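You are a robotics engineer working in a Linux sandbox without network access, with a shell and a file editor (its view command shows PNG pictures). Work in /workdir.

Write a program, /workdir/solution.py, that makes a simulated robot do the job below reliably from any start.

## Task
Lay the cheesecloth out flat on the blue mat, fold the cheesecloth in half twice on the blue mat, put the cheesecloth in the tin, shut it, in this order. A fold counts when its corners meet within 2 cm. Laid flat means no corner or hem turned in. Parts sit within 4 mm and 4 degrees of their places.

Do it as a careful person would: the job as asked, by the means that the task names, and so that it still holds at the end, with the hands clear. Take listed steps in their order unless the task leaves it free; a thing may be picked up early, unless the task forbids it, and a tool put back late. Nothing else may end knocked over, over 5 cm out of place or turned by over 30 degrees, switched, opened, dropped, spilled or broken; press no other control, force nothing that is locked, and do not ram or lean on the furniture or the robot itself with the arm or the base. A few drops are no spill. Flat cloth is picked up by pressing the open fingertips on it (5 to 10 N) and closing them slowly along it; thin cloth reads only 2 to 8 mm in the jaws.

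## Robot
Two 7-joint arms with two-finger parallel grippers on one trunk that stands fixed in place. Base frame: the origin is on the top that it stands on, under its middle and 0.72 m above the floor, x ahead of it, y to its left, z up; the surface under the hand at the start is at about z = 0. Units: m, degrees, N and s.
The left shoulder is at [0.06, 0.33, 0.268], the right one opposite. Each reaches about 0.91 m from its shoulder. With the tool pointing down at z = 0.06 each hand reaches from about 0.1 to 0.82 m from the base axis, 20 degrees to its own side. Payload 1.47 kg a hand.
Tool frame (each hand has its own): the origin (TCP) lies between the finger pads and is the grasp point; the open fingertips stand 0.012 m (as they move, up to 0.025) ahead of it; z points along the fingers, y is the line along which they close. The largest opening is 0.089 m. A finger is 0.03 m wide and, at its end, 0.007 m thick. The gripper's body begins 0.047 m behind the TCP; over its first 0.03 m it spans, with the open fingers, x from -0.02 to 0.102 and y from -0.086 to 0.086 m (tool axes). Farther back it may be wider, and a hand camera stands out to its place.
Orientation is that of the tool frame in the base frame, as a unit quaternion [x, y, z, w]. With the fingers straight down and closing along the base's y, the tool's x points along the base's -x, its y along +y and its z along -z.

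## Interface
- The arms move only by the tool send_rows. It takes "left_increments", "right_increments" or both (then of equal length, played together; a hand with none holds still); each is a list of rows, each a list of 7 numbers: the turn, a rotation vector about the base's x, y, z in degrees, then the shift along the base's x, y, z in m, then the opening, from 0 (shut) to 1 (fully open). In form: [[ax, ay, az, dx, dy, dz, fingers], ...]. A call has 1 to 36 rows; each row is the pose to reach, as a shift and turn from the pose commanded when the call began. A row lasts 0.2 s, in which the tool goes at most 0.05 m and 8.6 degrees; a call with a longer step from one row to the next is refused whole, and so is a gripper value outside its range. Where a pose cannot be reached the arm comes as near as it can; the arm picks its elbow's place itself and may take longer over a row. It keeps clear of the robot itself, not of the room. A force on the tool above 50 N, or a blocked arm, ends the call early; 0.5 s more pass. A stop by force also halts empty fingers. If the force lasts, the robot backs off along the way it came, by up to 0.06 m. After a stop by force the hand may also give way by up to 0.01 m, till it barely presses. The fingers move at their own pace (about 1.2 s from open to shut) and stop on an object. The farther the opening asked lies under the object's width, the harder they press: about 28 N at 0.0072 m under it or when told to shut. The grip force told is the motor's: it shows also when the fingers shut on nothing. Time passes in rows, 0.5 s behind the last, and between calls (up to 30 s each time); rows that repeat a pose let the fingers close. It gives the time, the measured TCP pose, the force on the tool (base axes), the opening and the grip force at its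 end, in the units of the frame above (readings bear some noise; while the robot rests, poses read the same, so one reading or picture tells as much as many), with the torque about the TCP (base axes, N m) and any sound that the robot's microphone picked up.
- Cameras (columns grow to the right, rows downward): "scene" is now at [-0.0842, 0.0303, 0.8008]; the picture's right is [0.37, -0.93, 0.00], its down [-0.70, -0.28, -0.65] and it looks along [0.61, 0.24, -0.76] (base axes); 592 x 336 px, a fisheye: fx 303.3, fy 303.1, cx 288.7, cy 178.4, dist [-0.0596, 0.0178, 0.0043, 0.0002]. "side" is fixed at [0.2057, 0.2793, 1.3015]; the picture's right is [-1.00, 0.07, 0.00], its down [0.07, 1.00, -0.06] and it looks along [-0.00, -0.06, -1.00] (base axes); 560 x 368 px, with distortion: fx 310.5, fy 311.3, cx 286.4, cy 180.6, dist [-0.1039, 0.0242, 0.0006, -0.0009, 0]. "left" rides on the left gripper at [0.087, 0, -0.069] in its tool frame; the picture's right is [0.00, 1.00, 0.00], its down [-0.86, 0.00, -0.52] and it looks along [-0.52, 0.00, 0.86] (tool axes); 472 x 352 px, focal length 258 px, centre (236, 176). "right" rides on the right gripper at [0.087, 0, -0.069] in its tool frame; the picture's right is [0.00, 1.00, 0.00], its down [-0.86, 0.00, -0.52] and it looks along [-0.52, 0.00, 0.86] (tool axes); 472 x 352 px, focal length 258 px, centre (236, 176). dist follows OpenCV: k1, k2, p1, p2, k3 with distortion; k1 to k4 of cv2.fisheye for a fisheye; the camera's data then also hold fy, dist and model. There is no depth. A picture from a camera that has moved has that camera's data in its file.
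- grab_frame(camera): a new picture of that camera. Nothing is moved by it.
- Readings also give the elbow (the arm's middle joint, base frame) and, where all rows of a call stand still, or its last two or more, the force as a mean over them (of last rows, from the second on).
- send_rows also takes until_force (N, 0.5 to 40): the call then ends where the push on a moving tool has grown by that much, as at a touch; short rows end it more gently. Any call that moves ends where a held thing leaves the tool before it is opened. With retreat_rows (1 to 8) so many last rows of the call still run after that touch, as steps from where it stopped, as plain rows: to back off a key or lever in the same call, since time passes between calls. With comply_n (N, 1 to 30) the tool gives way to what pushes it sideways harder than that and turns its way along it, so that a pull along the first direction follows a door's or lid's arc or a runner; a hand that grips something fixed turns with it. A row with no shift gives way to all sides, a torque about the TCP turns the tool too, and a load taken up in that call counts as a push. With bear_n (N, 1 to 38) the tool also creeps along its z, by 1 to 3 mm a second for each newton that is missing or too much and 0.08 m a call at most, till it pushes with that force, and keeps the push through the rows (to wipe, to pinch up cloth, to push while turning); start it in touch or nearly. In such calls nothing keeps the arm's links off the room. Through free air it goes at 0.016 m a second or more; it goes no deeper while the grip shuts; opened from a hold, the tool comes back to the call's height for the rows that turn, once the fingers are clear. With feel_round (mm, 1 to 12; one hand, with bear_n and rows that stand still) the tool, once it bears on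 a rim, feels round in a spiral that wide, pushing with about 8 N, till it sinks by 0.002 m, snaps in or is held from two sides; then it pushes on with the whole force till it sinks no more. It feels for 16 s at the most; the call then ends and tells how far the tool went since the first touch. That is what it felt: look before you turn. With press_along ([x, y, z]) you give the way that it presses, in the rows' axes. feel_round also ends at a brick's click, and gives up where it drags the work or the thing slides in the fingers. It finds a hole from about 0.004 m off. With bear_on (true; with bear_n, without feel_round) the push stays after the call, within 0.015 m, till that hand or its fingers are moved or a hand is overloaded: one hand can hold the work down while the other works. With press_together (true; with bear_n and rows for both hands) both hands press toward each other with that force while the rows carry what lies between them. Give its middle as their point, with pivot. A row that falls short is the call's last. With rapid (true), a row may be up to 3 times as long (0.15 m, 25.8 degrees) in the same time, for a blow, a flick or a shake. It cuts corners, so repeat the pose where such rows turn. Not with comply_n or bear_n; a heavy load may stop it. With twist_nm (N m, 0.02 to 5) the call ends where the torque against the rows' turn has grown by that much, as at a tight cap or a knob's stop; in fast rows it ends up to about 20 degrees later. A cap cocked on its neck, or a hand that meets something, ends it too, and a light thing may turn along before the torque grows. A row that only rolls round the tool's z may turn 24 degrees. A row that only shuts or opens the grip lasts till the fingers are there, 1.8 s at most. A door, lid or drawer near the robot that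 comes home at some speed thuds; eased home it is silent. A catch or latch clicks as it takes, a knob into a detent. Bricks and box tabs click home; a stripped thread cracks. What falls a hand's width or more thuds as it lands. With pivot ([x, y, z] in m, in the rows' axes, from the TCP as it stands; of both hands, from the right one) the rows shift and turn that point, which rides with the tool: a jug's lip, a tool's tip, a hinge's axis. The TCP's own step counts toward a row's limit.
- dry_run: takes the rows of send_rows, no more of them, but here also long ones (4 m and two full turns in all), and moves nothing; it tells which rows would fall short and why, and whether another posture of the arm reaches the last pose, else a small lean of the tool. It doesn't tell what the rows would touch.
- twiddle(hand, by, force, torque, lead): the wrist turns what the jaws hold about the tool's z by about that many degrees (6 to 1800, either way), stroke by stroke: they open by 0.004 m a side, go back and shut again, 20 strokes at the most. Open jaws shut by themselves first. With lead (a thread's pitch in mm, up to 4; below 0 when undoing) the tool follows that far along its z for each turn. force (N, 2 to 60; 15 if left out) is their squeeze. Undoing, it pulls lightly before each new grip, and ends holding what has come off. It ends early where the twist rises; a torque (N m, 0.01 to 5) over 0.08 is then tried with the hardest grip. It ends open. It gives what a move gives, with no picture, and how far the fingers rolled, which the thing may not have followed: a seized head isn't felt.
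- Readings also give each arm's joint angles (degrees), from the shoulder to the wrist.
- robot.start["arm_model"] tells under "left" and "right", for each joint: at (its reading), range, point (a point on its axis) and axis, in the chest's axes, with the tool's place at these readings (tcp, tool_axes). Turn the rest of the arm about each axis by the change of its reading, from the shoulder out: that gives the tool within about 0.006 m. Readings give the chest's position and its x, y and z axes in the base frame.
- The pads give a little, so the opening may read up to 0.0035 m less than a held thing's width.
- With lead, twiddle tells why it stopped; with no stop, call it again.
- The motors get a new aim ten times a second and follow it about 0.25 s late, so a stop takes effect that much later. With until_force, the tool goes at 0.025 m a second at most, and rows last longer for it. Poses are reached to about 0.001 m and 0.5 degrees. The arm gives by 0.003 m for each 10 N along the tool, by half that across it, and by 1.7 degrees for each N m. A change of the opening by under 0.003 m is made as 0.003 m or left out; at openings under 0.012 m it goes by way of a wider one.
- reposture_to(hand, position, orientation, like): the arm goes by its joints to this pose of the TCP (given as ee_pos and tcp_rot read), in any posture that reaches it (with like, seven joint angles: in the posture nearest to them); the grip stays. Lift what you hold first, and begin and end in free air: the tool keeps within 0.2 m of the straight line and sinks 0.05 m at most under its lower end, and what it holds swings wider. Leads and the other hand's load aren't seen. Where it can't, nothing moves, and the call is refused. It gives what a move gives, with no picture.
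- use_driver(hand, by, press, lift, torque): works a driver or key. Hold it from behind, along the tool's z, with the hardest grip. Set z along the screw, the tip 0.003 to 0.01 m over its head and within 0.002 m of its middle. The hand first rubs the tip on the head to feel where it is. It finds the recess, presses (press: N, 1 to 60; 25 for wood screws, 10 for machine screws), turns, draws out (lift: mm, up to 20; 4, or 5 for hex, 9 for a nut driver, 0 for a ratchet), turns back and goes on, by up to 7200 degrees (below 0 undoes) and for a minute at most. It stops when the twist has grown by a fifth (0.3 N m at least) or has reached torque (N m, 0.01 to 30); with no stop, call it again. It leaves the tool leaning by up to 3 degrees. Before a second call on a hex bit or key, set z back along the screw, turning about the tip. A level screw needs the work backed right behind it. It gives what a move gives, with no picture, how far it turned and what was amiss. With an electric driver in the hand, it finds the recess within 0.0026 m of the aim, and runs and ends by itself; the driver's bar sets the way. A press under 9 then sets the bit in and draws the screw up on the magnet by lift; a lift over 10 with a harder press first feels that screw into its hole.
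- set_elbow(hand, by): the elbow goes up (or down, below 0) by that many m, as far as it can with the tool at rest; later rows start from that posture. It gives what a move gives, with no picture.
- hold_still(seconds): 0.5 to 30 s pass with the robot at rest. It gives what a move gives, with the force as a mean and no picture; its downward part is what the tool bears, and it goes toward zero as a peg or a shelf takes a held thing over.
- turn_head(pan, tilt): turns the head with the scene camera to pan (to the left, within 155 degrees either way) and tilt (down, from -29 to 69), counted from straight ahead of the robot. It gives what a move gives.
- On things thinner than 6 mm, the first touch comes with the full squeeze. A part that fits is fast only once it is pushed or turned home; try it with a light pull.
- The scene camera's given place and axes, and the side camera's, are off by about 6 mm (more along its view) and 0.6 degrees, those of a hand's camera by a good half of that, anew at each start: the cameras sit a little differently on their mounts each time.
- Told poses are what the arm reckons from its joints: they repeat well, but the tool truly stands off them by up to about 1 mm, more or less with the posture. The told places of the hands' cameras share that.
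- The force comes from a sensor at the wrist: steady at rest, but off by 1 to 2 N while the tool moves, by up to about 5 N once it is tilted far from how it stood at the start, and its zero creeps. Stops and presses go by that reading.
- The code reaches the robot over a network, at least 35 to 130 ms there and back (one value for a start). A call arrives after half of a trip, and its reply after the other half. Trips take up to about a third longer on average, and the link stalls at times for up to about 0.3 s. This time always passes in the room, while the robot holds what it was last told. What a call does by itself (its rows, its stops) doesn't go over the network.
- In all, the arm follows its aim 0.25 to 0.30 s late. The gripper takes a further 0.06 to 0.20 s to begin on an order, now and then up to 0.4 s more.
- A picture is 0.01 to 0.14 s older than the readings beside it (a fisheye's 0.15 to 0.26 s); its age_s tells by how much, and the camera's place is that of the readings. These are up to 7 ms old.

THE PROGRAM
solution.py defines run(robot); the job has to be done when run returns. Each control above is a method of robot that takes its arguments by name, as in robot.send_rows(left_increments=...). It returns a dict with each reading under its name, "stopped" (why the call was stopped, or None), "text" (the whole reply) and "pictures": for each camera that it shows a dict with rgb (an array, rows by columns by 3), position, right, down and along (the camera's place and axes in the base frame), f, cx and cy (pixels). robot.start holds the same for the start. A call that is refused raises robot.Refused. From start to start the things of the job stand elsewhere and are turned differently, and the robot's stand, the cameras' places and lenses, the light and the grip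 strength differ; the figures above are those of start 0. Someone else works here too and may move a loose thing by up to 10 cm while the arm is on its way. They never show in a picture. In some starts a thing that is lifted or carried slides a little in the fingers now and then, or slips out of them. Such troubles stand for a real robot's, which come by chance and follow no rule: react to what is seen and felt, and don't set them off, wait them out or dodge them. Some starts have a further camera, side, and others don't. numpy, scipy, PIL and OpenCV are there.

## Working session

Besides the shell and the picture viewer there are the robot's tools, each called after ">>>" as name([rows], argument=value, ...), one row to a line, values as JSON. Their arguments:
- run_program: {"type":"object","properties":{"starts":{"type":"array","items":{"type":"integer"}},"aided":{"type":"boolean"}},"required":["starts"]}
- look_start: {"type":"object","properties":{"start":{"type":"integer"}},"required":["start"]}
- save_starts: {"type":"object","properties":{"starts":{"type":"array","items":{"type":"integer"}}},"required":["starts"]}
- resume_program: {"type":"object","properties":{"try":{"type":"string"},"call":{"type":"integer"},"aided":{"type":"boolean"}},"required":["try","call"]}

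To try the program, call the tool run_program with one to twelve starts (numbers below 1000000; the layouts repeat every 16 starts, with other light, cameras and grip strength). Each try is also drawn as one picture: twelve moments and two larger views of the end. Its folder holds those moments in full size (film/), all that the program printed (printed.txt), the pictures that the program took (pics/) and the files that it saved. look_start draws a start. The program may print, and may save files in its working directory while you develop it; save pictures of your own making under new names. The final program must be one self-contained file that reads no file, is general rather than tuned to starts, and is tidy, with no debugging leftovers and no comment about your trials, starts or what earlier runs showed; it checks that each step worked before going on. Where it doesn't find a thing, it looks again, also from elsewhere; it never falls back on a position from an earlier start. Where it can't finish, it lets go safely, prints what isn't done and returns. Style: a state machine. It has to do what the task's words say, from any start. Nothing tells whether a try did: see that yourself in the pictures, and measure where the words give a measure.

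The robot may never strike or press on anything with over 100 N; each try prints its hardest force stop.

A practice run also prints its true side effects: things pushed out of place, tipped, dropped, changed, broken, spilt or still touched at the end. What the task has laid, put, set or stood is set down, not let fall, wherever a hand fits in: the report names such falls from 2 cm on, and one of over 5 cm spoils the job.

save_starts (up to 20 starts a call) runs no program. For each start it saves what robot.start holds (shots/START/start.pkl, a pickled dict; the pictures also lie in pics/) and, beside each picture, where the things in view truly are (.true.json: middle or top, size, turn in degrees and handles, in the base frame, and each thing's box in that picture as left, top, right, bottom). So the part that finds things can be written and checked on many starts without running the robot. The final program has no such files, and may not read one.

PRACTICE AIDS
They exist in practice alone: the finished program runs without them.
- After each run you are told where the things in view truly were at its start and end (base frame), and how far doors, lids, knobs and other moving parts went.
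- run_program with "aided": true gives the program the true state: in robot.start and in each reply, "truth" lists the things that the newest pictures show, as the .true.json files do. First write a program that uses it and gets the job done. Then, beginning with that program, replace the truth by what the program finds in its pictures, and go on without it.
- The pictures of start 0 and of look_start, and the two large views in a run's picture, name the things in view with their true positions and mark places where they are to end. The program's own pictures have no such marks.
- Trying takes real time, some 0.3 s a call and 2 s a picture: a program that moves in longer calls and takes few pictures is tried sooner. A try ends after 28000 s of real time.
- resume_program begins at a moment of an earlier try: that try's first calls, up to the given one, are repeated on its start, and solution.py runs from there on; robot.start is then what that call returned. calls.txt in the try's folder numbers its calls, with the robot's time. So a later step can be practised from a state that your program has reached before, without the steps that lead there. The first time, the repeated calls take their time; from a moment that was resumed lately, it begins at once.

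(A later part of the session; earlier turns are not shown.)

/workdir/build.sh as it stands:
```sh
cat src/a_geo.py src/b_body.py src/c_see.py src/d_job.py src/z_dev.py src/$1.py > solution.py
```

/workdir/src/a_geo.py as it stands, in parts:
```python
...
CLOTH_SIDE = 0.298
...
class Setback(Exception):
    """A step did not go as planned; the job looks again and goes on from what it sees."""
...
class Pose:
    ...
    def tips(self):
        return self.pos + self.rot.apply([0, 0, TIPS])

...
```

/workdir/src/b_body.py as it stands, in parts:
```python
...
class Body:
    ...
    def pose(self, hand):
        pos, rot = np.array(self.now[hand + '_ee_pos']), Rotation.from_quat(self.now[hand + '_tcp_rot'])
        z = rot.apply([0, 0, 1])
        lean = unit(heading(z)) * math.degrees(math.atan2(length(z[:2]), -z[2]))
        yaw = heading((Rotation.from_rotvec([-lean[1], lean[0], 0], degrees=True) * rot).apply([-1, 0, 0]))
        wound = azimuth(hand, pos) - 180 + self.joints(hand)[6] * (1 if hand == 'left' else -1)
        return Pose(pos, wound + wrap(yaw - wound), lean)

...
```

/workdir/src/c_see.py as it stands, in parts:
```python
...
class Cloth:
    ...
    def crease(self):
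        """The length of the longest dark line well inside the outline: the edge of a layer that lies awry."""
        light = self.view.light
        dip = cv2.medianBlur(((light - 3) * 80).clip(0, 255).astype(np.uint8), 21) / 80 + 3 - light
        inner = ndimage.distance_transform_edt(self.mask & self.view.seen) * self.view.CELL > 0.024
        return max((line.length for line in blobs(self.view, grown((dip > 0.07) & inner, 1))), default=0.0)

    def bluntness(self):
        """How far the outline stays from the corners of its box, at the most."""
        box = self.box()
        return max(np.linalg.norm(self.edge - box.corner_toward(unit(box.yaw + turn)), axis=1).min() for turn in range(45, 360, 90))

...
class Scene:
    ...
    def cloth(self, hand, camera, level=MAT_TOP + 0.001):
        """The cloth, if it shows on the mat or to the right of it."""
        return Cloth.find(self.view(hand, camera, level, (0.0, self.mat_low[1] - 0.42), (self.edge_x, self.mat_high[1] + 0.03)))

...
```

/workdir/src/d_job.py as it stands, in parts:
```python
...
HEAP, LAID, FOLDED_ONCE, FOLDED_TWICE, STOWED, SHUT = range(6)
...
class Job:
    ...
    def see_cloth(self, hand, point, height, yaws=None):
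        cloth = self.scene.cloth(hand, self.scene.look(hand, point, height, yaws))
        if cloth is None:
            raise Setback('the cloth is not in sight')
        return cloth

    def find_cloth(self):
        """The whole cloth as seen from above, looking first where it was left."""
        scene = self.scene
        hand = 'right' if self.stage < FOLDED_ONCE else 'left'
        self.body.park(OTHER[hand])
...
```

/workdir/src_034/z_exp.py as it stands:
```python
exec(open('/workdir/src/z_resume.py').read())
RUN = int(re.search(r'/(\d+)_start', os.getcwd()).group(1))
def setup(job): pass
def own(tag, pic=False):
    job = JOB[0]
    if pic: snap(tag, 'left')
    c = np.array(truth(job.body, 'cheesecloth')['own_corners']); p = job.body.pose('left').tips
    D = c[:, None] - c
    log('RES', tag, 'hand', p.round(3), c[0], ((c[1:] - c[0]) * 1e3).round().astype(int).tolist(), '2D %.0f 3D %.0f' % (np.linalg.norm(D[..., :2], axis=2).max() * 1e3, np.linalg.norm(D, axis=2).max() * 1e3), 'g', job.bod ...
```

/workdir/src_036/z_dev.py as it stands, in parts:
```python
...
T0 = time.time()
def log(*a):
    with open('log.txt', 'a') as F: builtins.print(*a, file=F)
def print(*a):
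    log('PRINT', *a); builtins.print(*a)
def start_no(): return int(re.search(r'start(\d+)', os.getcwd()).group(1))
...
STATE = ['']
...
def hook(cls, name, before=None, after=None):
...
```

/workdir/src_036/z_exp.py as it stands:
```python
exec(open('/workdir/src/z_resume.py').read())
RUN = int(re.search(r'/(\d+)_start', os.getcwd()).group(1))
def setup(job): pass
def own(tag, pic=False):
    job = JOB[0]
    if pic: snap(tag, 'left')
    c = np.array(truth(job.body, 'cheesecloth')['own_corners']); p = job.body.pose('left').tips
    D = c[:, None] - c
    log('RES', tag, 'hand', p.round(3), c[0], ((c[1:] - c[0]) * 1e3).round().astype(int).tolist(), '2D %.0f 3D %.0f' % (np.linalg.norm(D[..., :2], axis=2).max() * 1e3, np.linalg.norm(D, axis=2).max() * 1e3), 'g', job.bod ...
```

```bash
cd /workdir; python3 - <<'EOF'
def sub(f, a, b, n=1):
    s=open(f).read(); assert s.count(a)==n, (f,a,s.count(a)); open(f,'w').write(s.replace(a,b))
D='src/d_job.py'
sub(D,'''        if cloth is None:
            self.stage = HEAP
            raise Setback('the packet is not in the tin')
        box = cloth.box()
        if cloth.area < 0.9 * box.length * box.width or box.width < CLOTH_SIDE / 2 - 0.02 or cloth.crease() > 0.05:
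            print('check_stowed: the packet has come unfolded')
            return self.fetch_back
''','''        box = cloth and cloth.box()
        if not cloth or cloth.area < 0.9 * box.length * box.width or box.width < CLOTH_SIDE / 2 - 0.02 or cloth.crease() > 0.02:
            self.stage = HEAP
            raise Setback('the packet does not lie folded in the tin')
''')
EOF
cat > src/x14.py <<'EOF'
exec(open('/workdir/src/z_exp.py').read())
N = start_no()
PRESS = (8, 20, 30)[N % 3]
def setup(job):
    log('RES', PRESS)
    rec = job.recover
    def recover():
        return None if time.time() - T0 > 1500 else rec()
    job.recover = recover
def late(): return STATE[0] in ('fold_twice', 'stow')
hook(Job, 'fold_twice', before=lambda s: own('strip'), after=lambda s, r: own('folded'))
hook(Fingers, 'rub', after=lambda s, r, ways, a, b, *_: late() and own('rub ' + ''.join(h[0] for h in ways)))
hook(Fingers, 'check_layers', after=lambda s, r, *a: own('peek'))
hook(Fingers, 'unscoop', before=lambda s, *a: own('land'), after=lambda s, r, *a: own('freed'))
hook(Fingers, 'press', before=lambda s, *a: own('swept'), after=lambda s, r, *a: own('press'))
hook(Fingers, 'smooth', after=lambda s, r, *a: own('smoothed', True))
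hook(Scene, 'follow_tin', after=lambda s, r, *a: log('     follow', r))
hook(Cloth, 'crease', after=lambda s, r: log(f'     crease {r:.3f} blunt {s.bluntness():.3f}'))
hook(Job, 'carry_lid', after=lambda s, r, *a: log('     lid at', s.body.pose('left').tips[2] - s.lid_hold[0], r))
EOF
sh build.sh x14; printf '%s\n' 1 2 4 0 13 14 | xargs -P2 -I{} sh -c 'python3 dev/mock.py {} > /tmp/mock_{}.txt 2>&1'; tail -n 4 /tmp/mock_{1,2,4,0,13,14}.txt
```

```text
==> /tmp/mock_1.txt <==
The cloth lies folded in the shut tin.
['check_shut'] 24

==> /tmp/mock_2.txt <==
The cloth lies folded in the shut tin.
['check_shut'] 28

==> /tmp/mock_4.txt <==
The cloth lies folded in the shut tin.
['check_shut'] 34

==> /tmp/mock_0.txt <==
The cloth lies folded in the shut tin.
['check_shut'] 26

==> /tmp/mock_13.txt <==
The cloth lies folded in the shut tin.
['check_shut'] 29

==> /tmp/mock_14.txt <==
The cloth lies folded in the shut tin.
['check_shut'] 25
```

>>> run_program(starts=[176,178,179,180,181,183,184,185,188,189,190,193], aided=true)

```text
start 176: the program ran to its end; ended at 407 s after 194 calls; force stops 0; side effects: none; picture: runs/037_start176/film.png
truly, at the start (base frame, m): cheesecloth middle [0.357, -0.159, 0.017], its own corners [[0.275, -0.187, 0.003], [0.284, -0.099, 0.001], [0.316, -0.063, 0.001], [0.497, -0.163, 0.002]], 32% lying open; blue mat top [0.325, 0.2, 0.003], turned 90.0 degrees; tin top [0.402, 0.54, 0.004], turned 90.0 degrees; tin lid middle [0.073, 0.624, 0.02], turned 43.0 degrees
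truly, at the end (base frame, m): cheesecloth middle [0.33, 0.191, 0.007], its own corners [[0.245, 0.104, 0.006], [0.201, 0.275, 0.004], [0.445, 0.361, 0.004], [0.487, 0.076, 0.01]], 89% lying open; blue mat top [0.325, 0.2, 0.003], turned 90.0 degrees; tin top [0.402, 0.54, 0.004], turned 90.0 degrees; tin lid middle [0.073, 0.624, 0.02], turned 43.0 degrees; tin middle [0.402, 0.54, 0.025], turned 90.0 degrees
fold_twice: stopped in row 2 (left hand): the held thing left the tool; the commanded pose is now the measured one
free_hands: the right hand fell short of [0.33 0.35 0.19]
stow: a layer was missed
assess: the cloth does not lie as it should
take_trailing_corner: reposture_to was refused: it found no way there; nothing moved
assess: the cloth does not lie as it should
['assess'] 1794

start 178: the program ran to its end; ended at 504 s after 226 calls; force stops 0; side effects: none; picture: runs/037_start178/film.png
truly, at the start (base frame, m): cheesecloth middle [0.231, -0.187, 0.016], its own corners [[0.134, -0.193, 0.004], [0.153, -0.105, 0.001], [0.207, -0.071, 0.001], [0.358, -0.258, 0.002]], 36% lying open; blue mat top [0.275, 0.25, 0.003], turned 90.0 degrees; tin top [0.352, 0.59, 0.004], turned 90.0 degrees; tin lid middle [0.025, 0.634, 0.02], turned 78.0 degrees; tin middle [0.352, 0.59, 0.025], turned 90.0 degrees
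truly, at the end (base frame, m): cheesecloth middle [0.273, 0.237, 0.008], its own corners [[0.429, 0.374, 0.011], [0.15, 0.359, 0.004], [0.163, 0.108, 0.004], [0.345, 0.131, 0.026]], 80% lying open; blue mat top [0.275, 0.25, 0.003], turned 90.0 degrees; tin top [0.352, 0.59, 0.004], turned 90.0 degrees; tin lid middle [0.025, 0.634, 0.02], turned 78.0 degrees; tin middle [0.352, 0.59, 0.025], turned 90.0 degrees
assess: the cloth does not lie as it should
fold_twice: stopped in row 2 (left hand): the held thing left the tool; the commanded pose is now the measured one
assess: the cloth does not lie as it should
assess: the cloth does not lie as it should
['assess'] 2102

start 179: the program ran to its end; ended at 495 s after 219 calls; force stops 0; side effects: none; picture: runs/037_start179/film.png
truly, at the start (base frame, m): cheesecloth middle [0.307, -0.122, 0.019], its own corners [[0.234, -0.184, 0.001], [0.236, -0.085, 0.001], [0.239, -0.028, 0.008], [0.46, -0.141, 0.002]], 37% lying open; blue mat top [0.275, 0.25, 0.003], turned 90.0 degrees; tin top [0.352, 0.59, 0.004], turned 90.0 degrees; tin lid middle [0.002, 0.628, 0.02], turned 73.0 degrees; tin middle [0.352, 0.59, 0.025], turned 90.0 degrees
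truly, at the end (base frame, m): cheesecloth middle [0.298, 0.229, 0.005], its own corners [[0.147, 0.36, 0.004], [0.434, 0.373, 0.012], [0.443, 0.084, 0.004], [0.165, 0.087, 0.004]], 96% lying open; blue mat top [0.275, 0.25, 0.003], turned 90.0 degrees; tin top [0.352, 0.59, 0.004], turned 90.0 degrees; tin lid middle [0.002, 0.628, 0.02], turned 73.0 degrees; tin middle [0.352, 0.59, 0.025], turned 90.0 degrees
fold_twice: stopped in row 2 (left hand): the held thing left the tool; the commanded pose is now the measured one
stow: stopped in row 3 (left hand): the held thing left the tool; the commanded pose is now the measured one
assess: the cloth does not lie as it should
['assess'] 1885

start 180: the program ran to its end; ended at 318 s after 154 calls; force stops 0; side effects: none; picture: runs/037_start180/film.png
truly, at the start (base frame, m): cheesecloth middle [0.307, -0.13, 0.018], its own corners [[0.217, -0.14, 0.001], [0.213, -0.053, 0.001], [0.297, -0.02, 0.001], [0.443, -0.204, 0.001]], 36% lying open; blue mat top [0.325, 0.25, 0.003], turned 90.0 degrees; tin top [0.402, 0.59, 0.004], turned 90.0 degrees; tin lid middle [-0.012, 0.582, 0.02], turned 94.0 degrees; tin middle [0.402, 0.59, 0.025], turned 90.0 degrees
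truly, at the end (base frame, m): cheesecloth middle [0.403, 0.59, 0.008], its own corners [[0.466, 0.652, 0.005], [0.474, 0.655, 0.005], [0.48, 0.657, 0.019], [0.481, 0.649, 0.024]], 27% lying open; blue mat top [0.325, 0.25, 0.003], turned 90.0 degrees; tin top [0.402, 0.59, 0.004], turned 90.0 degrees; tin lid middle [0.403, 0.591, 0.058], turned 90.0 degrees; tin middle [0.402, 0.59, 0.025], turned 90.0 degrees
The cloth lies folded in the shut tin.
['check_shut'] 1214

start 181: the program ran to its end; ended at 439 s after 193 calls; force stops 0; side effects: none; picture: runs/037_start181/film.png
truly, at the start (base frame, m): cheesecloth middle [0.374, -0.121, 0.015], its own corners [[0.289, -0.142, 0.009], [0.271, -0.061, 0.001], [0.341, -0.014, 0.001], [0.516, -0.133, 0.012]], 34% lying open; blue mat top [0.325, 0.25, 0.003], turned 90.0 degrees; tin top [0.402, 0.59, 0.004], turned 90.0 degrees; tin lid middle [0.088, 0.622, 0.02], turned 164.0 degrees
truly, at the end (base frame, m): cheesecloth middle [0.347, 0.228, 0.005], its own corners [[0.494, 0.377, 0.006], [0.468, 0.095, 0.017], [0.208, 0.097, 0.004], [0.201, 0.369, 0.004]], 95% lying open; blue mat top [0.325, 0.25, 0.003], turned 90.0 degrees; tin top [0.402, 0.59, 0.004], turned 90.0 degrees; tin lid middle [0.088, 0.622, 0.02], turned 164.0 degrees; tin middle [0.402, 0.59, 0.025], turned 90.0 degrees
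assess: the cloth does not lie as it should
assess: the cloth does not lie as it should
assess: the cloth does not lie as it should
['assess'] 2129

start 183: the program ran to its end; ended at 271 s after 141 calls; force stops 0; side effects: none; picture: runs/037_start183/film.png
truly, at the start (base frame, m): cheesecloth middle [0.321, -0.179, 0.015], its own corners [[0.231, -0.191, 0.003], [0.227, -0.106, 0.001], [0.303, -0.061, 0.001], [0.462, -0.235, 0.001]], 35% lying open; blue mat top [0.275, 0.25, 0.003], turned 90.0 degrees; tin top [0.352, 0.59, 0.004], turned 90.0 degrees; tin lid middle [0.025, 0.585, 0.02], turned 125.0 degrees; tin middle [0.352, 0.59, 0.025], turned 90.0 degrees
truly, at the end (base frame, m): cheesecloth middle [0.357, 0.583, 0.008], its own corners [[0.409, 0.658, 0.005], [0.418, 0.656, 0.005], [0.421, 0.665, 0.009], [0.423, 0.649, 0.018]], 27% lying open; blue mat top [0.275, 0.25, 0.003], turned 90.0 degrees; tin top [0.352, 0.59, 0.004], turned 90.0 degrees; tin lid middle [0.352, 0.591, 0.058], turned 90.0 degrees; tin middle [0.352, 0.59, 0.025], turned 90.0 degrees
The cloth lies folded in the shut tin.
['check_shut'] 964

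start 184: the program ran to its end; ended at 439 s after 210 calls; force stops 0; side effects: none; picture: runs/037_start184/film.png
truly, at the start (base frame, m): cheesecloth middle [0.25, -0.139, 0.018], its own corners [[0.164, -0.156, 0.007], [0.151, -0.079, 0.001], [0.219, -0.03, 0.001], [0.396, -0.193, 0.001]], 36% lying open; blue mat top [0.275, 0.25, 0.003], turned 90.0 degrees; tin top [0.352, 0.59, 0.004], turned 90.0 degrees; tin lid middle [0.004, 0.611, 0.02], turned -128.0 degrees; tin middle [0.352, 0.59, 0.025], turned 90.0 degrees
truly, at the end (base frame, m): cheesecloth middle [0.391, 0.323, 0.008], its own corners [[0.456, 0.401, 0.008], [0.45, 0.402, 0.009], [0.448, 0.397, 0.004], [0.453, 0.395, 0.007]], 26% lying open; blue mat top [0.275, 0.25, 0.003], turned 90.0 degrees; tin top [0.352, 0.59, 0.004], turned 90.0 degrees; tin lid middle [0.004, 0.611, 0.02], turned -128.0 degrees; tin middle [0.352, 0.59, 0.025], turned 90.0 degrees
stow: stopped in row 3 (left hand): the held thing left the tool; the commanded pose is now the measured one
fold_twice: stopped in row 2 (left hand): the held thing left the tool; the commanded pose is now the measured one
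['fold_twice'] 1687

start 185: the program ran to its end; ended at 314 s after 156 calls; force stops 0; side effects: none; picture: runs/037_start185/film.png
truly, at the start (base frame, m): cheesecloth middle [0.343, -0.253, 0.016], its own corners [[0.255, -0.277, 0.005], [0.249, -0.187, 0.001], [0.302, -0.149, 0.001], [0.474, -0.271, 0.004]], 32% lying open; blue mat top [0.325, 0.2, 0.003], turned 90.0 degrees; tin top [0.402, 0.54, 0.004], turned 90.0 degrees; tin lid middle [0.083, 0.559, 0.02], turned -63.0 degrees
truly, at the end (base frame, m): cheesecloth middle [0.422, 0.546, 0.008], its own corners [[0.48, 0.61, 0.005], [0.484, 0.612, 0.006], [0.488, 0.62, 0.005], [0.483, 0.618, 0.028]], 26% lying open; blue mat top [0.325, 0.2, 0.003], turned 90.0 degrees; tin top [0.402, 0.54, 0.004], turned 90.0 degrees; tin lid middle [0.402, 0.541, 0.058], turned -90.0 degrees; tin middle [0.402, 0.54, 0.025], turned 90.0 degrees
fold_twice: stopped in row 2 (left hand): the held thing left the tool; the commanded pose is now the measured one
free_hands: the right hand fell short of [0.33 0.35 0.19]
assess: the right hand fell short of [0.33 0.35 0.24]
The cloth lies folded in the shut tin.
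['check_shut'] 1291

start 188: the program ran to its end; ended at 135 s after 96 calls; force stops 0; side effects: none; picture: runs/037_start188/film.png
truly, at the start (base frame, m): cheesecloth middle [0.169, -0.117, 0.016], its own corners [[0.076, -0.124, 0.002], [0.077, -0.037, 0.001], [0.181, 0.001, 0.001], [0.295, -0.201, 0.002]], 35% lying open; blue mat top [0.225, 0.25, 0.003], turned 90.0 degrees; tin top [0.302, 0.59, 0.004], turned 90.0 degrees; tin lid middle [0.034, 0.649, 0.02], turned 82.0 degrees; tin middle [0.302, 0.59, 0.025], turned 90.0 degrees
truly, at the end (base frame, m): cheesecloth middle [0.272, 0.295, 0.004], its own corners [[0.121, 0.426, 0.008], [0.414, 0.445, 0.004], [0.42, 0.15, 0.004], [0.124, 0.146, 0.004]], 98% lying open; blue mat top [0.225, 0.25, 0.003], turned 90.0 degrees; tin top [0.302, 0.59, 0.004], turned 90.0 degrees; tin lid middle [0.034, 0.649, 0.02], turned 82.0 degrees; tin middle [0.302, 0.59, 0.025], turned 90.0 degrees
assess: reposture_to was refused: it found no way there; nothing moved
assess: reposture_to was refused: it found no way there; nothing moved
assess: reposture_to was refused: it found no way there; nothing moved
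assess: reposture_to was refused: it found no way there; nothing moved
assess: reposture_to was refused: it found no way there; nothing moved
assess: reposture_to was refused: it found no way there; nothing moved
assess: reposture_to was refused: it found no way there; nothing moved
assess: reposture_to was refused: it found no way there; nothing moved
assess: reposture_to was refused: it found no way there; nothing moved
assess: reposture_to was refused: it found no way there; nothing moved
assess: reposture_to was refused: it found no way there; nothing moved
assess: reposture_to was refused: it found no way there; nothing moved
assess: reposture_to was refused: it found no way there; nothing moved
assess: reposture_to was refused: it found no way there; nothing moved
Not done: fold it once, fold it again, put it in the tin, shut the tin
['give_up'] 483

start 189: the program ran to its end; ended at 351 s after 162 calls; force stops 0; side effects: strain cloth is still touched; picture: runs/037_start189/film.png
truly, at the start (base frame, m): cheesecloth middle [0.237, -0.185, 0.018], its own corners [[0.155, -0.244, 0.003], [0.156, -0.139, 0.001], [0.166, -0.095, 0.001], [0.389, -0.193, 0.002]], 36% lying open; blue mat top [0.275, 0.15, 0.003], turned 90.0 degrees; tin top [0.352, 0.49, 0.004], turned 90.0 degrees; tin lid middle [0.044, 0.563, 0.02], turned 48.0 degrees
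truly, at the end (base frame, m): cheesecloth middle [0.344, -0.198, 0.012], its own corners [[0.421, -0.189, 0.008], [0.267, -0.057, 0.002], [0.401, -0.084, 0.009], [0.403, -0.342, 0.003]], 38% lying open; blue mat top [0.275, 0.15, 0.003], turned 90.0 degrees; tin top [0.352, 0.49, 0.004], turned 90.0 degrees; tin lid middle [0.044, 0.563, 0.02], turned 48.0 degrees
assess: the cloth does not lie as it should
take_trailing_corner: the hands would come too near each other
take_trailing_corner: the hands would come too near each other
take_trailing_corner: the hands would come too near each other
take_trailing_corner: stopped in row 1 (left hand): the held thing left the tool; the commanded pose is now the measured one
['take_trailing_corner'] 1625

start 190: the program ran to its end; ended at 390 s after 184 calls; force stops 0; side effects: none; picture: runs/037_start190/film.png
truly, at the start (base frame, m): cheesecloth middle [0.354, -0.195, 0.018], its own corners [[0.252, -0.19, 0.001], [0.313, -0.118, 0.001], [0.398, -0.07, 0.008], [0.459, -0.304, 0.002]], 37% lying open; blue mat top [0.325, 0.15, 0.003], turned 90.0 degrees; tin top [0.402, 0.49, 0.004], turned 90.0 degrees; tin lid middle [0.092, 0.561, 0.02], turned -90.0 degrees
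truly, at the end (base frame, m): cheesecloth middle [0.339, 0.116, 0.006], its own corners [[0.219, -0.025, 0.026], [0.459, -0.037, 0.007], [0.497, 0.256, 0.006], [0.2, 0.256, 0.004]], 89% lying open; blue mat top [0.325, 0.15, 0.003], turned 90.0 degrees; tin top [0.402, 0.49, 0.004], turned 90.0 degrees; tin lid middle [0.092, 0.561, 0.02], turned -90.0 degrees; tin middle [0.402, 0.49, 0.025], turned 90.0 degrees
fold_twice: stopped in row 2 (left hand): the held thing left the tool; the commanded pose is now the measured one
free_hands: the right hand fell short of [0.33 0.3  0.19]
assess: the cloth does not lie as it should
take_trailing_corner: the hands would come too near each other
take_heap: the heap was missed
assess: the cloth does not lie as it should
['assess'] 1571

start 193: the program ran to its end; ended at 143 s after 96 calls; force stops 0; side effects: none; picture: runs/037_start193/film.png
truly, at the start (base frame, m): cheesecloth middle [0.208, -0.137, 0.018], its own corners [[0.127, -0.19, 0.001], [0.116, -0.099, 0.001], [0.158, -0.024, 0.002], [0.363, -0.167, 0.001]], 37% lying open; blue mat top [0.225, 0.25, 0.003], turned 90.0 degrees; tin top [0.302, 0.59, 0.004], turned 90.0 degrees; tin lid middle [0.008, 0.719, 0.02], turned -37.0 degrees; tin middle [0.302, 0.59, 0.025], turned 90.0 degrees
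truly, at the end (base frame, m): cheesecloth middle [0.27, 0.301, 0.004], its own corners [[0.121, 0.444, 0.01], [0.415, 0.444, 0.016], [0.414, 0.153, 0.01], [0.123, 0.153, 0.004]], 98% lying open; blue mat top [0.225, 0.25, 0.003], turned 90.0 degrees; tin top [0.302, 0.59, 0.004], turned 90.0 degrees; tin lid middle [0.008, 0.719, 0.02], turned -37.0 degrees; tin middle [0.302, 0.59, 0.025], turned 90.0 degrees
assess: reposture_to was refused: it found no way there; nothing moved
assess: reposture_to was refused: it found no way there; nothing moved
assess: reposture_to was refused: it found no way there; nothing moved
assess: reposture_to was refused: it found no way there; nothing moved
assess: reposture_to was refused: it found no way there; nothing moved
assess: reposture_to was refused: it found no way there; nothing moved
assess: reposture_to was refused: it found no way there; nothing moved
assess: reposture_to was refused: it found no way there; nothing moved
assess: reposture_to was refused: it found no way there; nothing moved
assess: reposture_to was refused: it found no way there; nothing moved
assess: reposture_to was refused: it found no way there; nothing moved
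assess: reposture_to was refused: it found no way there; nothing moved
assess: reposture_to was refused: it found no way there; nothing moved
assess: reposture_to was refused: it found no way there; nothing moved
Not done: fold it once, fold it again, put it in the tin, shut the tin
['give_up'] 535
```

```bash
cd /workdir; for d in runs/037_*; do echo "=== $d"; grep -E "^RES [0-9]+$|== |PRINT|assess own|span|crease" $d/log.txt | grep -v "reposture_to was" | sed -E -e 's/\(stage ([0-9]); call ([0-9]+)\)/s\1 c\2/' -e 's/own \[\[.*\]\] open/open/' -e 's/== //' -e 's/top [0-9.]+//' -e 's/pic [0-9]+ assess//' | cut -c1-70 | sed -E 's/^[0-9]+\.[0-9] //; s/ +/ /g' | grep -vE "^(survey|draw_out|halve|take_side|assess s|recover)" | tr '\n' ';' | cut -c1-1500; echo; done
```

```text
=== runs/037_start176
RES 30; open 0.32 ;take_heap s0 c21;take_trailing_corner s0 c28; span 0.381;lay s0 c46; span 0.213; open 1.0 ; crease 0.000 blunt 0.007;fold_once s1 c56; span 0.280; open 0.51 ; crease 0.000 blunt 0.011;fold_twice s2 c74;PRINT fold_twice: stopped in row 2 (left hand): the held thing left th;PRINT free_hands: the right hand fell short of [0.33 0.35 0.19]; open 0.27 ; crease 0.000 blunt 0.019; crease 0.000 blunt 0.019;stow s3 c99;PRINT stow: a layer was missed; open 0.27 ;PRINT assess: the cloth does not lie as it should; open 0.27 ;take_heap s0 c115;take_trailing_corner s0 c121; open 0.24 ;take_heap s0 c130;take_trailing_corner s0 c137; span 0.291;take_trailing_corner s0 c151; span 0.277;take_trailing_corner s0 c164; span 0.361;lay s0 c182; span 0.197; open 0.89 ;PRINT assess: the cloth does not lie as it should;PRINT ['assess'] 1794;

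=== runs/037_start178
RES 20; open 0.36 ;take_heap s0 c21;take_trailing_corner s0 c28; span 0.348;lay s0 c46; span 0.197; open 0.86 ;PRINT assess: the cloth does not lie as it should; open 0.86 ; open 0.86 ;take_heap s0 c62;take_trailing_corner s0 c69; span 0.365;lay s0 c87; span 0.211; open 0.97 ; crease 0.000 blunt 0.018;fold_once s1 c98; span 0.282; open 0.49 ; crease 0.000 blunt 0.012;fold_twice s2 c115;PRINT fold_twice: stopped in row 2 (left hand): the held thing left th; open 0.26 ;PRINT assess: the cloth does not lie as it should; open 0.26 ;take_heap s0 c142;take_trailing_corner s0 c148; span 0.291;take_trailing_corner s0 c162; span 0.324;take_trailing_corner s0 c176; span 0.312;take_trailing_corner s0 c189; span 0.361;lay s0 c214; span 0.201; open 0.8 ; open 0.8 ;PRINT assess: the cloth does not lie as it should;PRINT ['assess'] 2102;

=== runs/037_start179
RES 30; open 0.37 ; open 0.37 ;take_heap s0 c23;take_trailing_corner s0 c30; span 0.360;lay s0 c48; span 0.212; open 0.98 ; crease 0.001 blunt 0.014;fold_once s1 c59; span 0.265; open 0.5 ; crease 0.000 blunt 0.013;fold_twice s2 c76;PRINT fold_twice: stopped in row 2 (left hand): the held thing left th; open 0.26 ; crease 0.000 blunt 0.008; crease 0.000 blunt 0.008;stow s3 c100;PRINT stow: stopped in row 3 (left hand): the held thing left the tool; open 0.26 ; open 0.26 ; open 0.26 ;fetch_back s3 c127; open 0.23 ;take_heap s0 c141;take_trailing_corner s0 c148; span 0.325;take_trailing_corner s0 c162; span 0.332;take_trailing_corner s0 c176; span 0.328;take_trailing_corner s0 c189; span 0.344;lay s0 c208; span 0.213; open 0.96 ; crease 0.000 blunt 0.021;PRINT assess: the cloth does not lie as it should;PRINT ['assess'] 1885;

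=== runs/037_start180
RES 8; open 0.36 ;take_heap s0 c21;take_trailing_corner s0 c28; span 0.335;take_trailing_corner s0 c42; span 0.357;lay s0 c60; span 0.212; open 0.99 ; crease 0.005 blunt 0.010;fold_once s1 c71; span 0.281; open 0.5 ; crease 0.000 blunt 0.009;fold_twice s2 c89; open 0.27 ; crease 0.000 blunt 0.009; crease 0.000 blunt 0.009;stow s3 c112;check_stowed s3 c133; crease 0.000 blunt 0.012;take_lid s4 c136;shut s4 c147;check_shut s4 c151;PRINT The cloth lies folded in the shut tin.;PRINT ['check_shut'] 1214;

=== runs/037_start181
RES 20; open 0.34 ; open 0.34 ;take_heap s0 c23;take_trailing_corner s0 c30; span 0.325;take_trailing_corner s0 c44; span 0.353;lay s0 c62; span 0.213; open 0.92 ;PRINT assess: the cloth does not lie as it should; open 0.92 ; open 0.92 ;take_heap s0 c76;take_trailing_corner s0 c84; span 0.360;lay s0 c103; span 0.213; open 0.91 ;PRINT assess: the cloth does not lie as it should; open 0.91 ; open 0.91 ;take_heap s0 c117;take_trailing_corner s0 c124; span 0.338;take_trailing_corner s0 c138; span 0.337;take_trailing_corner s0 c152; span 0.336;take_trailing_corner s0 c165; span 0.360;lay s0 c183; span 0.214; open 0.95 ; crease 0.011 blunt 0.020;PRINT assess: the cloth does not lie as it should;PRINT ['assess'] 2129;

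=== runs/037_start183
RES 8; open 0.35 ; open 0.35 ;take_heap s0 c23;take_trailing_corner s0 c30; span 0.363;lay s0 c48; span 0.212; open 1.0 ; crease 0.000 blunt 0.007;fold_once s1 c60; span 0.280; open 0.51 ; crease 0.000 blunt 0.008;fold_twice s2 c77; open 0.26 ; crease 0.004 blunt 0.011; crease 0.004 blunt 0.011;stow s3 c100;check_stowed s3 c121; crease 0.000 blunt 0.010;take_lid s4 c125;shut s4 c135;check_shut s4 c139;PRINT The cloth lies folded in the shut tin.;PRINT ['check_shut'] 964;

=== runs/037_start184
RES 20; open 0.36 ;take_heap s0 c21;take_trailing_corner s0 c28; span 0.361;lay s0 c46; span 0.213; open 0.99 ; crease 0.000 blunt 0.010;fold_once s1 c58; span 0.265; open 0.52 ; crease 0.000 blunt 0.009;fold_twice s2 c75; open 0.26 ; crease 0.000 blunt 0.007; crease 0.000 blunt 0.007;stow s3 c98;PRINT stow: stopped in row 3 (left hand): the held thing left the tool; open 0.27 ; open 0.27 ; open 0.27 ;fetch_back s3 c126; open 0.21 ;take_heap s0 c140;take_trailing_corner s0 c146; span 0.381;lay s0 c164; span 0.199; open 0.98 ; crease 0.000 blunt 0.008;fold_once s1 c175; span 0.270; open 0.52 ; crease 0.000 blunt 0.009;fold_twice s2 c192;PRINT fold_twice: stopped in row 2 (left hand): the held thing left th;PRINT ['fold_twice'] 1687;

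=== runs/037_start185
RES 30; open 0.32 ;take_heap s0 c21;take_trailing_corner s0 c28; span 0.328;take_trailing_corner s0 c42; span 0.347;lay s0 c60; span 0.213; open 0.99 ; crease 0.006 blunt 0.007;fold_once s1 c71; span 0.279; open 0.5 ; crease 0.000 blunt 0.007;fold_twice s2 c89;PRINT fold_twice: stopped in row 2 (left hand): the held thing left th;PRINT free_hands: the right hand fell short of [0.33 0.35 0.19];PRINT assess: the right hand fell short of [0.33 0.35 0.24]; open 0.26 ; crease 0.000 blunt 0.013; crease 0.000 blunt 0.013;stow s3 c115;check_stowed s3 c135; crease 0.002 blunt 0.009;take_lid s4 c138;shut s4 c148;check_shut s4 c152;PRINT The cloth lies folded in the shut tin.;PRINT ['check_shut'] 1291;

=== runs/037_start188
RES 30; open 0.35 ;take_heap s0 c21;take_trailing_corner s0 c28; span 0.359;lay s0 c46; span 0.213;give_up s1 c68;PRINT Not done: fold it once, fold it again, put it in the tin, shut t;PRINT ['give_up'] 483;

=== runs/037_start189
RES 8; open 0.36 ;take_heap s0 c21;take_trailing_corner s0 c28; span 0.358;lay s0 c46; span 0.213; open 0.99 ; crease 0.000 blunt 0.010;fold_once s1 c58; span 0.285; open 0.5 ; crease 0.000 blunt 0.008;fold_twice s2 c75; open 0.26 ; crease 0.044 blunt 0.012; crease 0.044 blunt 0.012;PRINT assess: the cloth does not lie as it should; open 0.26 ; crease 0.057 blunt 0.011;take_heap s0 c101;take_trailing_corner s0 c107;PRINT take_trailing_corner: the hands would come too near each other; open 0.23 ;take_heap s0 c117;take_trailing_corner s0 c123;PRINT take_trailing_corner: the hands would come too near each other; open 0.23 ;take_heap s0 c133;take_trailing_corner s0 c139;PRINT take_trailing_corner: the hands would come too near each other; open 0.26 ;take_heap s0 c149;take_trailing_corner s0 c156;PRINT take_trailing_corner: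 stopped in row 1 (left hand): the held thi;PRINT ['take_trailing_corner'] 1625;

=== runs/037_start190
RES 20; open 0.37 ;take_heap s0 c21;take_trailing_corner s0 c28; span 0.362;lay s0 c46; span 0.213; open 1.0 ; crease 0.000 blunt 0.006;fold_once s1 c58; span 0.280; open 0.51 ; crease 0.000 blunt 0.007;fold_twice s2 c75;PRINT fold_twice: stopped in row 2 (left hand): the held thing left th;PRINT free_hands: the right hand fell short of [0.33 0.3 0.19]; open 0.26 ; crease 0.039 blunt 0.017; crease 0.039 blunt 0.017;PRINT assess: the cloth does not lie as it should; open 0.26 ; crease 0.045 blunt 0.014;take_heap s0 c103;take_trailing_corner s0 c109;PRINT take_trailing_corner: the hands would come too near each other; open 0.31 ; open 0.31 ;take_heap s0 c121;PRINT take_heap: the heap was missed; open 0.32 ;take_heap s0 c128;take_trailing_corner s0 c135; span 0.277;take_trailing_corner s0 c148; span 0.379;lay s0 c173; span 0.235; open 0.89 ;PRINT assess: the cloth does not lie as it should;PRINT ['assess'] 1571;

=== runs/037_start193
RES 20; open 0.37 ;take_heap s0 c21;take_trailing_corner s0 c28; span 0.352;lay s0 c46; span 0.211;give_up s1 c68;PRINT Not done: fold it once, fold it again, put it in the tin, shut t;PRINT ['give_up'] 535;
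```

```bash
cd /workdir; tail -12 runs/037_start188/moves.txt | cut -c1-260 | head -5; grep -n "lay" runs/037_start188/moves.txt | tail -3 | cut -c1-260;  grep -n -A4 "withdraw<lay" runs/037_start188/moves.txt | cut -c1-260; grep -h -B1 -A1 "park<find_cloth" runs/03[045]_*/moves.txt | grep -A1 "withdraw<lay" | sed -E 's/ \| r .*//' | cut -c1-170 | head -60
```

```text
124.8 +0.9 send_rows move<reposture<go<park<find_cloth | l [0.3309 0.4488 0.2197] -183 [-5. -2.] g39.5 J[24, -40, -38, 140, -22, 80, -4] F[0.6, -0.7, 0.5]
125.8 +1.0 send_rows move<reposture<go<park<find_cloth | l [0.3312 0.449  0.2199] -183 [-4. -2.] g39.5 J[23, -40, -38, 140, -22, 79, -3] F[0.7, -0.6, 0.4]
126.7 +0.9 send_rows move<reposture<go<park<find_cloth | l [0.3311 0.449  0.2198] -183 [-4. -2.] g39.5 J[23, -40, -38, 140, -22, 79, -3] F[0.7, -0.7, 0.3]
127.6 +0.9 send_rows move<reposture<go<park<find_cloth | l [0.3307 0.4487 0.2204] -183 [-5. -2.] g39.5 J[23, -40, -38, 140, -22, 80, -4] F[0.6, -0.6, 0.2]
128.5 +0.9 send_rows move<reposture<go<park<find_cloth | l [0.3311 0.449  0.2208] -183 [-4. -2.] g39.5 J[23, -40, -38, 140, -22, 79, -3] F[0.6, -0.3, 0.3]
51:114.4 +1.2 send_rows move<carry<lay | l [0.1399 0.3958 0.0179] -183 [-40.  -0.] g2.9 J[34, -14, -54, 167, -23, 64, 0] F[2.2, -0.3, 0.5] | r [0.1388 0.1899 0.0093] -180 [-0. -0.] g2.9 J[56, 30, 27, 115, -20, 40, 95] F[-0.2, -0.2, 0.3]
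52:117.0 +2.6 send_rows rub<lay | l [0.1383 0.4161 0.0162] -182 [-40.  -0.] g39.5 J[31, -12, -56, 166, -26, 63, -3] F[1.8, -0.8, 0.2] | r [0.1395 0.1705 0.0041] -180 [-0.  0.] g39.5 J[55, 28, 27, 120, -20, 37, 95] F[-0.1, 1.0, 3.0]
53:118.6 +1.6 send_rows move<withdraw<lay | l [0.1666 0.4493 0.1063] -182 [-17. -18.] g39.5 J[8, -51, -54, 159, -30, 86, -17] F[1.8, -1.7, 1.4] | r [0.1394 0.1695 0.0925] -180 [ 0. -0.] g39.5 J[51, 17, 31, 117, -12, 49, 90] F[-0.3, 0.3, -0.4]
53:118.6 +1.6 send_rows move<withdraw<lay | l [0.1666 0.4493 0.1063] -182 [-17. -18.] g39.5 J[8, -51, -54, 159, -30, 86, -17] F[1.8, -1.7, 1.4] | r [0.1394 0.1695 0.0925] -180 [ 0. -0.] g39.5 J[51, 17, 31, 117, -12, 49, 90] F[-0.3, 0.3, -0.4]
54-121.1 +2.5 send_rows move<reposture<go<park<find_cloth | l [0.3301 0.4496 0.2201] -183 [-5. -2.] g39.5 J[23, -40, -38, 140, -22, 80, -4] F[0.8, -0.3, 0.0]
55-122.3 +1.2 send_rows move<withdraw<free_hands<clear<recover | r [0.1394 0.1693 0.1814] -180 [-0. -0.] g39.5 J[49, 10, 33, 111, -6, 61, 85] F[0.1, -0.2, 0.4]
56-123.9 +1.6 send_rows move<reposture<go<park<find_cloth | l [0.3306 0.448  0.22  ] -183 [-4. -2.] g39.5 J[23, -40, -38, 141, -22, 79, -3] F[0.8, -0.4, 0.1]
57-124.8 +0.9 send_rows move<reposture<go<park<find_cloth | l [0.3309 0.4488 0.2197] -183 [-5. -2.] g39.5 J[24, -40, -38, 140, -22, 80, -4] F[0.6, -0.7, 0.5]
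122.7 +1.3 send_rows move<withdraw<lay | l [0.2153 0.2484 0.0976] -179 [-22.  11.] g39.6 J[29, -26, -1, 159, 0, 72, 29] F[-0.9, -0.1, 0.0]
125.5 +2.8 reposture_to reposture<go<park<find_cloth<assess | l [0.3805 0.5589 0.1997] -150 [-0. -0.] g39.6 J[-34, -14, -1, 132, 0, 62, -5] F[0.2, 0.1, 0.1]
--
154.5 +1.3 send_rows move<withdraw<lay | l [0.2156 0.3595 0.0996] -182 [-30.  -5.] g40.4 J[22, -28, -32, 158, -12, 77, -1] F[-0.9, -1.3, 1.7]
156.5 +2.0 reposture_to reposture<go<park<find_cloth<assess | l [0.3805 0.5601 0.2005] -150 [ 0. -0.] g40.4 J[-34, -14, -2, 132, 0, 62, -5] F[0.0, 0.0, -0.5]
--
117.5 +1.3 send_rows move<withdraw<lay | l [0.2167 0.2996 0.1001] -182 [-29.   6.] g40.0 J[23, -24, -12, 158, -4, 76, 14] F[0.6, -0.6, -0.3]
119.8 +2.3 send_rows move<go<park<find_cloth<assess | l [0.3801 0.5603 0.1994] -150 [-0. -0.] g88.8 J[4, -18, -37, 132, -12, 63, 4] F[-0.8, -0.2, -0.1]
--
185.9 +1.2 send_rows move<withdraw<lay | l [0.216  0.3572 0.1004] -181 [-30.  -5.] g40.0 J[25, -29, -35, 158, -13, 78, 3] F[-0.2, 0.7, 0.5]
187.9 +2.0 reposture_to reposture<go<park<find_cloth<assess | l [0.3805 0.5604 0.2006] -150 [-0. -0.] g40.0 J[-35, -14, -1, 132, 0, 62, -6] F[0.6, 0.0, -0.3]
--
119.5 +1.2 send_rows move<withdraw<lay | l [0.2185 0.3486 0.0981] -180 [-30.  -3.] g40.5 J[16, -25, -23, 158, -8, 76, 1] F[-0.7, 0.2, -0.6]
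121.6 +2.1 send_rows move<go<park<find_cloth<assess | l [0.3806 0.5604 0.2001] -150 [-0. -0.] g88.9 J[2, -17, -35, 132, -11, 63, 3] F[0.1, 0.5, 0.5]
--
119.5 +1.3 send_rows move<withdraw<lay | l [0.2168 0.2988 0.0989] -180 [-29.   6.] g39.6 J[25, -24, -14, 158, -5, 76, 16] F[0.0, -0.4, 0.0]
122.5 +3.0 send_rows move<go<park<find_cloth<assess | l [0.3801 0.5592 0.2001] -150 [-0. -0.] g88.8 J[6, -18, -39, 132, -12, 64, 5] F[-0.3, 0.1, -0.2]
--
128.1 +1.3 send_rows move<withdraw<lay | l [0.2173 0.3572 0.0996] -184 [-25.  -4.] g40.3 J[25, -36, -35, 161, -17, 76, 4] F[-1.6, 0.4, -0.9]
130.1 +2.0 reposture_to reposture<go<park<find_cloth<assess | l [0.3802 0.56   0.1999] -150 [-0.  0.] g40.3 J[-35, -14, -1, 132, 0, 62, -5] F[-0.2, 0.4, -0.2]
--
123.8 +1.3 send_rows move<withdraw<lay | l [0.2168 0.3603 0.1005] -180 [-29.  -6.] g40.4 J[25, -29, -36, 158, -13, 78, 3] F[0.4, -0.1, -0.5]
125.8 +2.0 reposture_to reposture<go<park<find_cloth<assess | l [0.38   0.5604 0.1997] -150 [-0. -0.] g40.4 J[-35, -14, -1, 132, 0, 62, -6] F[-0.6, 0.3, 0.6]
--
299.3 +2.1 send_rows move<withdraw<lay | l [0.2164 0.3615 0.1014] -181 [-29.  -6.] g40.0 J[25, -29, -37, 158, -13, 78, 2] F[0.5, -0.1, -0.7]
301.3 +2.0 reposture_to reposture<go<park<find_cloth<assess | l [0.3801 0.5602 0.2001] -150 [-0. -0.] g40.0 J[-34, -14, -2, 132, 0, 62, -6] F[0.2, 0.6, -0.1]
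--
114.7 +1.2 send_rows move<withdraw<lay | l [0.2163 0.2984 0.0993] -181 [-29.   6.] g40.0 J[24, -24, -12, 158, -4, 76, 15] F[-0.3, 0.4, 0.4]
117.2 +2.5 send_rows move<go<park<find_cloth<assess | l [0.3803 0.5598 0.2005] -150 [-0.  0.] g88.8 J[5, -18, -37, 132, -12, 63, 5] F[0.1, 0.4, 0.0]
--
119.3 +1.2 send_rows move<withdraw<lay | l [0.2169 0.2983 0.0991] -183 [-29.   6.] g39.9 J[15, -24, -4, 158, -1, 75, 9] F[-0.3, -0.7, -0.1]
122.3 +3.0 send_rows move<go<park<find_cloth<assess | l [0.3788 0.5587 0.1994] -150 [-0. -0.] g88.6 J[-6, -16, -27, 132, -8, 62, 1] F[-0.2, -0.3, 0.5]
--
210.9 +1.2 send_rows move<withdraw<lay | l [0.2163 0.2969 0.0992] -181 [-29.   6.] g40.1 J[22, -24, -10, 158, -3, 76, 14] F[-0.6, 0.7, 0.4]
213.2 +2.3 send_rows move<go<park<find_cloth<assess | l [0.3797 0.5611 0.2003] -150 [-1. -0.] g88.7 J[3, -17, -36, 131, -11, 64, 3] F[0.1, 0.1, -0.4]
--
286.6 +1.1 send_rows move<withdraw<lay | l [0.2184 0.3463 0.1011] -181 [-30.  -3.] g40.0 J[25, -28, -31, 158, -11, 77, 6] F[-0.4, -0.1, -0.7]
288.6 +2.0 reposture_to reposture<go<park<find_cloth<assess | l [0.3799 0.5603 0.1999] -150 [-0. -0.] g40.0 J[-34, -14, -1, 132, 0, 62, -6] F[0.7, -0.2, -0.1]
--
125.5 +1.5 send_rows move<withdraw<lay | l [0.1869 0.2322 0.0999] -178 [-19.  15.] g40.3 J[41, -31, -3, 162, -2, 73, 41] F[-0.6, -0.6, 0.7]
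127.7 +2.2 reposture_to reposture<go<park<find_cloth<assess | l [0.3796 0.5597 0.1998] -150 [0. 0.] g40.3 J[-34, -14, -1, 132, 0, 62, -5] F[-0.1, -0.1, -0.2]
--
125.7 +1.3 send_rows move<withdraw<lay | l [0.2158 0.2488 0.098 ] -181 [-22.  12.] g39.7 J[30, -26, -2, 159, -1, 72, 28] F[0.6, 0.1, 0.1]
127.9 +2.2 reposture_to reposture<go<park<find_cloth<assess | l [0.3795 0.5597 0.2007] -150 [-0. -0.] g39.7 J[-35, -14, -1, 132, 0, 62, -6] F[0.3, 0.2, -0.1]
--
196.0 +2.1 send_rows move<withdraw<lay | l [0.2186 0.3489 0.1013] -181 [-30.  -3.] g39.6 J[24, -27, -31, 158, -11, 77, 4] F[1.1, 0.6, 0.0]
198.1 +2.1 reposture_to reposture<go<park<find_cloth<assess | l [0.3803 0.5602 0.1994] -150 [ 0. -0.] g39.6 J[-34, -14, -1, 132, 0, 62, -6] F[0.0, 0.2, -0.4]
--
185.1 +1.4 send_rows move<withdraw<lay | l [0.2156 0.3588 0.0994] -182 [-29.  -5.] g40.0 J[25, -29, -36, 158, -13, 77, 1] F[0.1, -0.2, -0.3]
187.2 +2.1 reposture_to reposture<go<park<find_cloth<assess | l [0.3803 0.5604 0.2002] -150 [-0. -0.] g40.0 J[-35, -14, -1, 132, 0, 62, -5] F[0.3, 0.0, -0.2]
--
119.5 +1.4 send_rows move<withdraw<lay | l [0.2181 0.3565 0.1002] -180 [-29.  -4.] g40.0 J[28, -30, -38, 158, -14, 78, 6] F[-0.1, -0.6, -1.7]
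121.5 +2.0 reposture_to reposture<go<park<find_cloth<assess | l [0.3802 0.5604 0.1997] -150 [-0.  0.] g40.0 J[-35, -14, -1, 132, 0, 62, -5] F[0.1, 0.7, -0.4]
--
118.6 +1.2 send_rows move<withdraw<lay | l [0.2183 0.349  0.1   ] -182 [-30.  -3.] g40.3 J[22, -27, -29, 158, -10, 77, 2] F[1.4, 0.1, -0.1]
120.5 +1.9 reposture_to reposture<go<park<find_cloth<assess | l [0.3795 0.5603 0.2   ] -150 [-0.  0.] g40.3 J[-34, -14, -1, 132, 0, 62, -6] F[0.2, 0.3, 0.0]
--
126.5 +1.3 send_rows move<withdraw<lay | l [0.2188 0.3477 0.0987] -180 [-29.  -3.] g40.5 J[18, -26, -25, 158, -8, 76, 3] F[-0.2, -0.5, 0.0]
128.7 +2.2 send_rows move<go<park<find_cloth<assess | l [0.3796 0.5614 0.1999] -150 [-0. -0.] g88.7 J[6, -18, -39, 131, -12, 64, 4] F[0.0, -0.2, -0.3]
--
```

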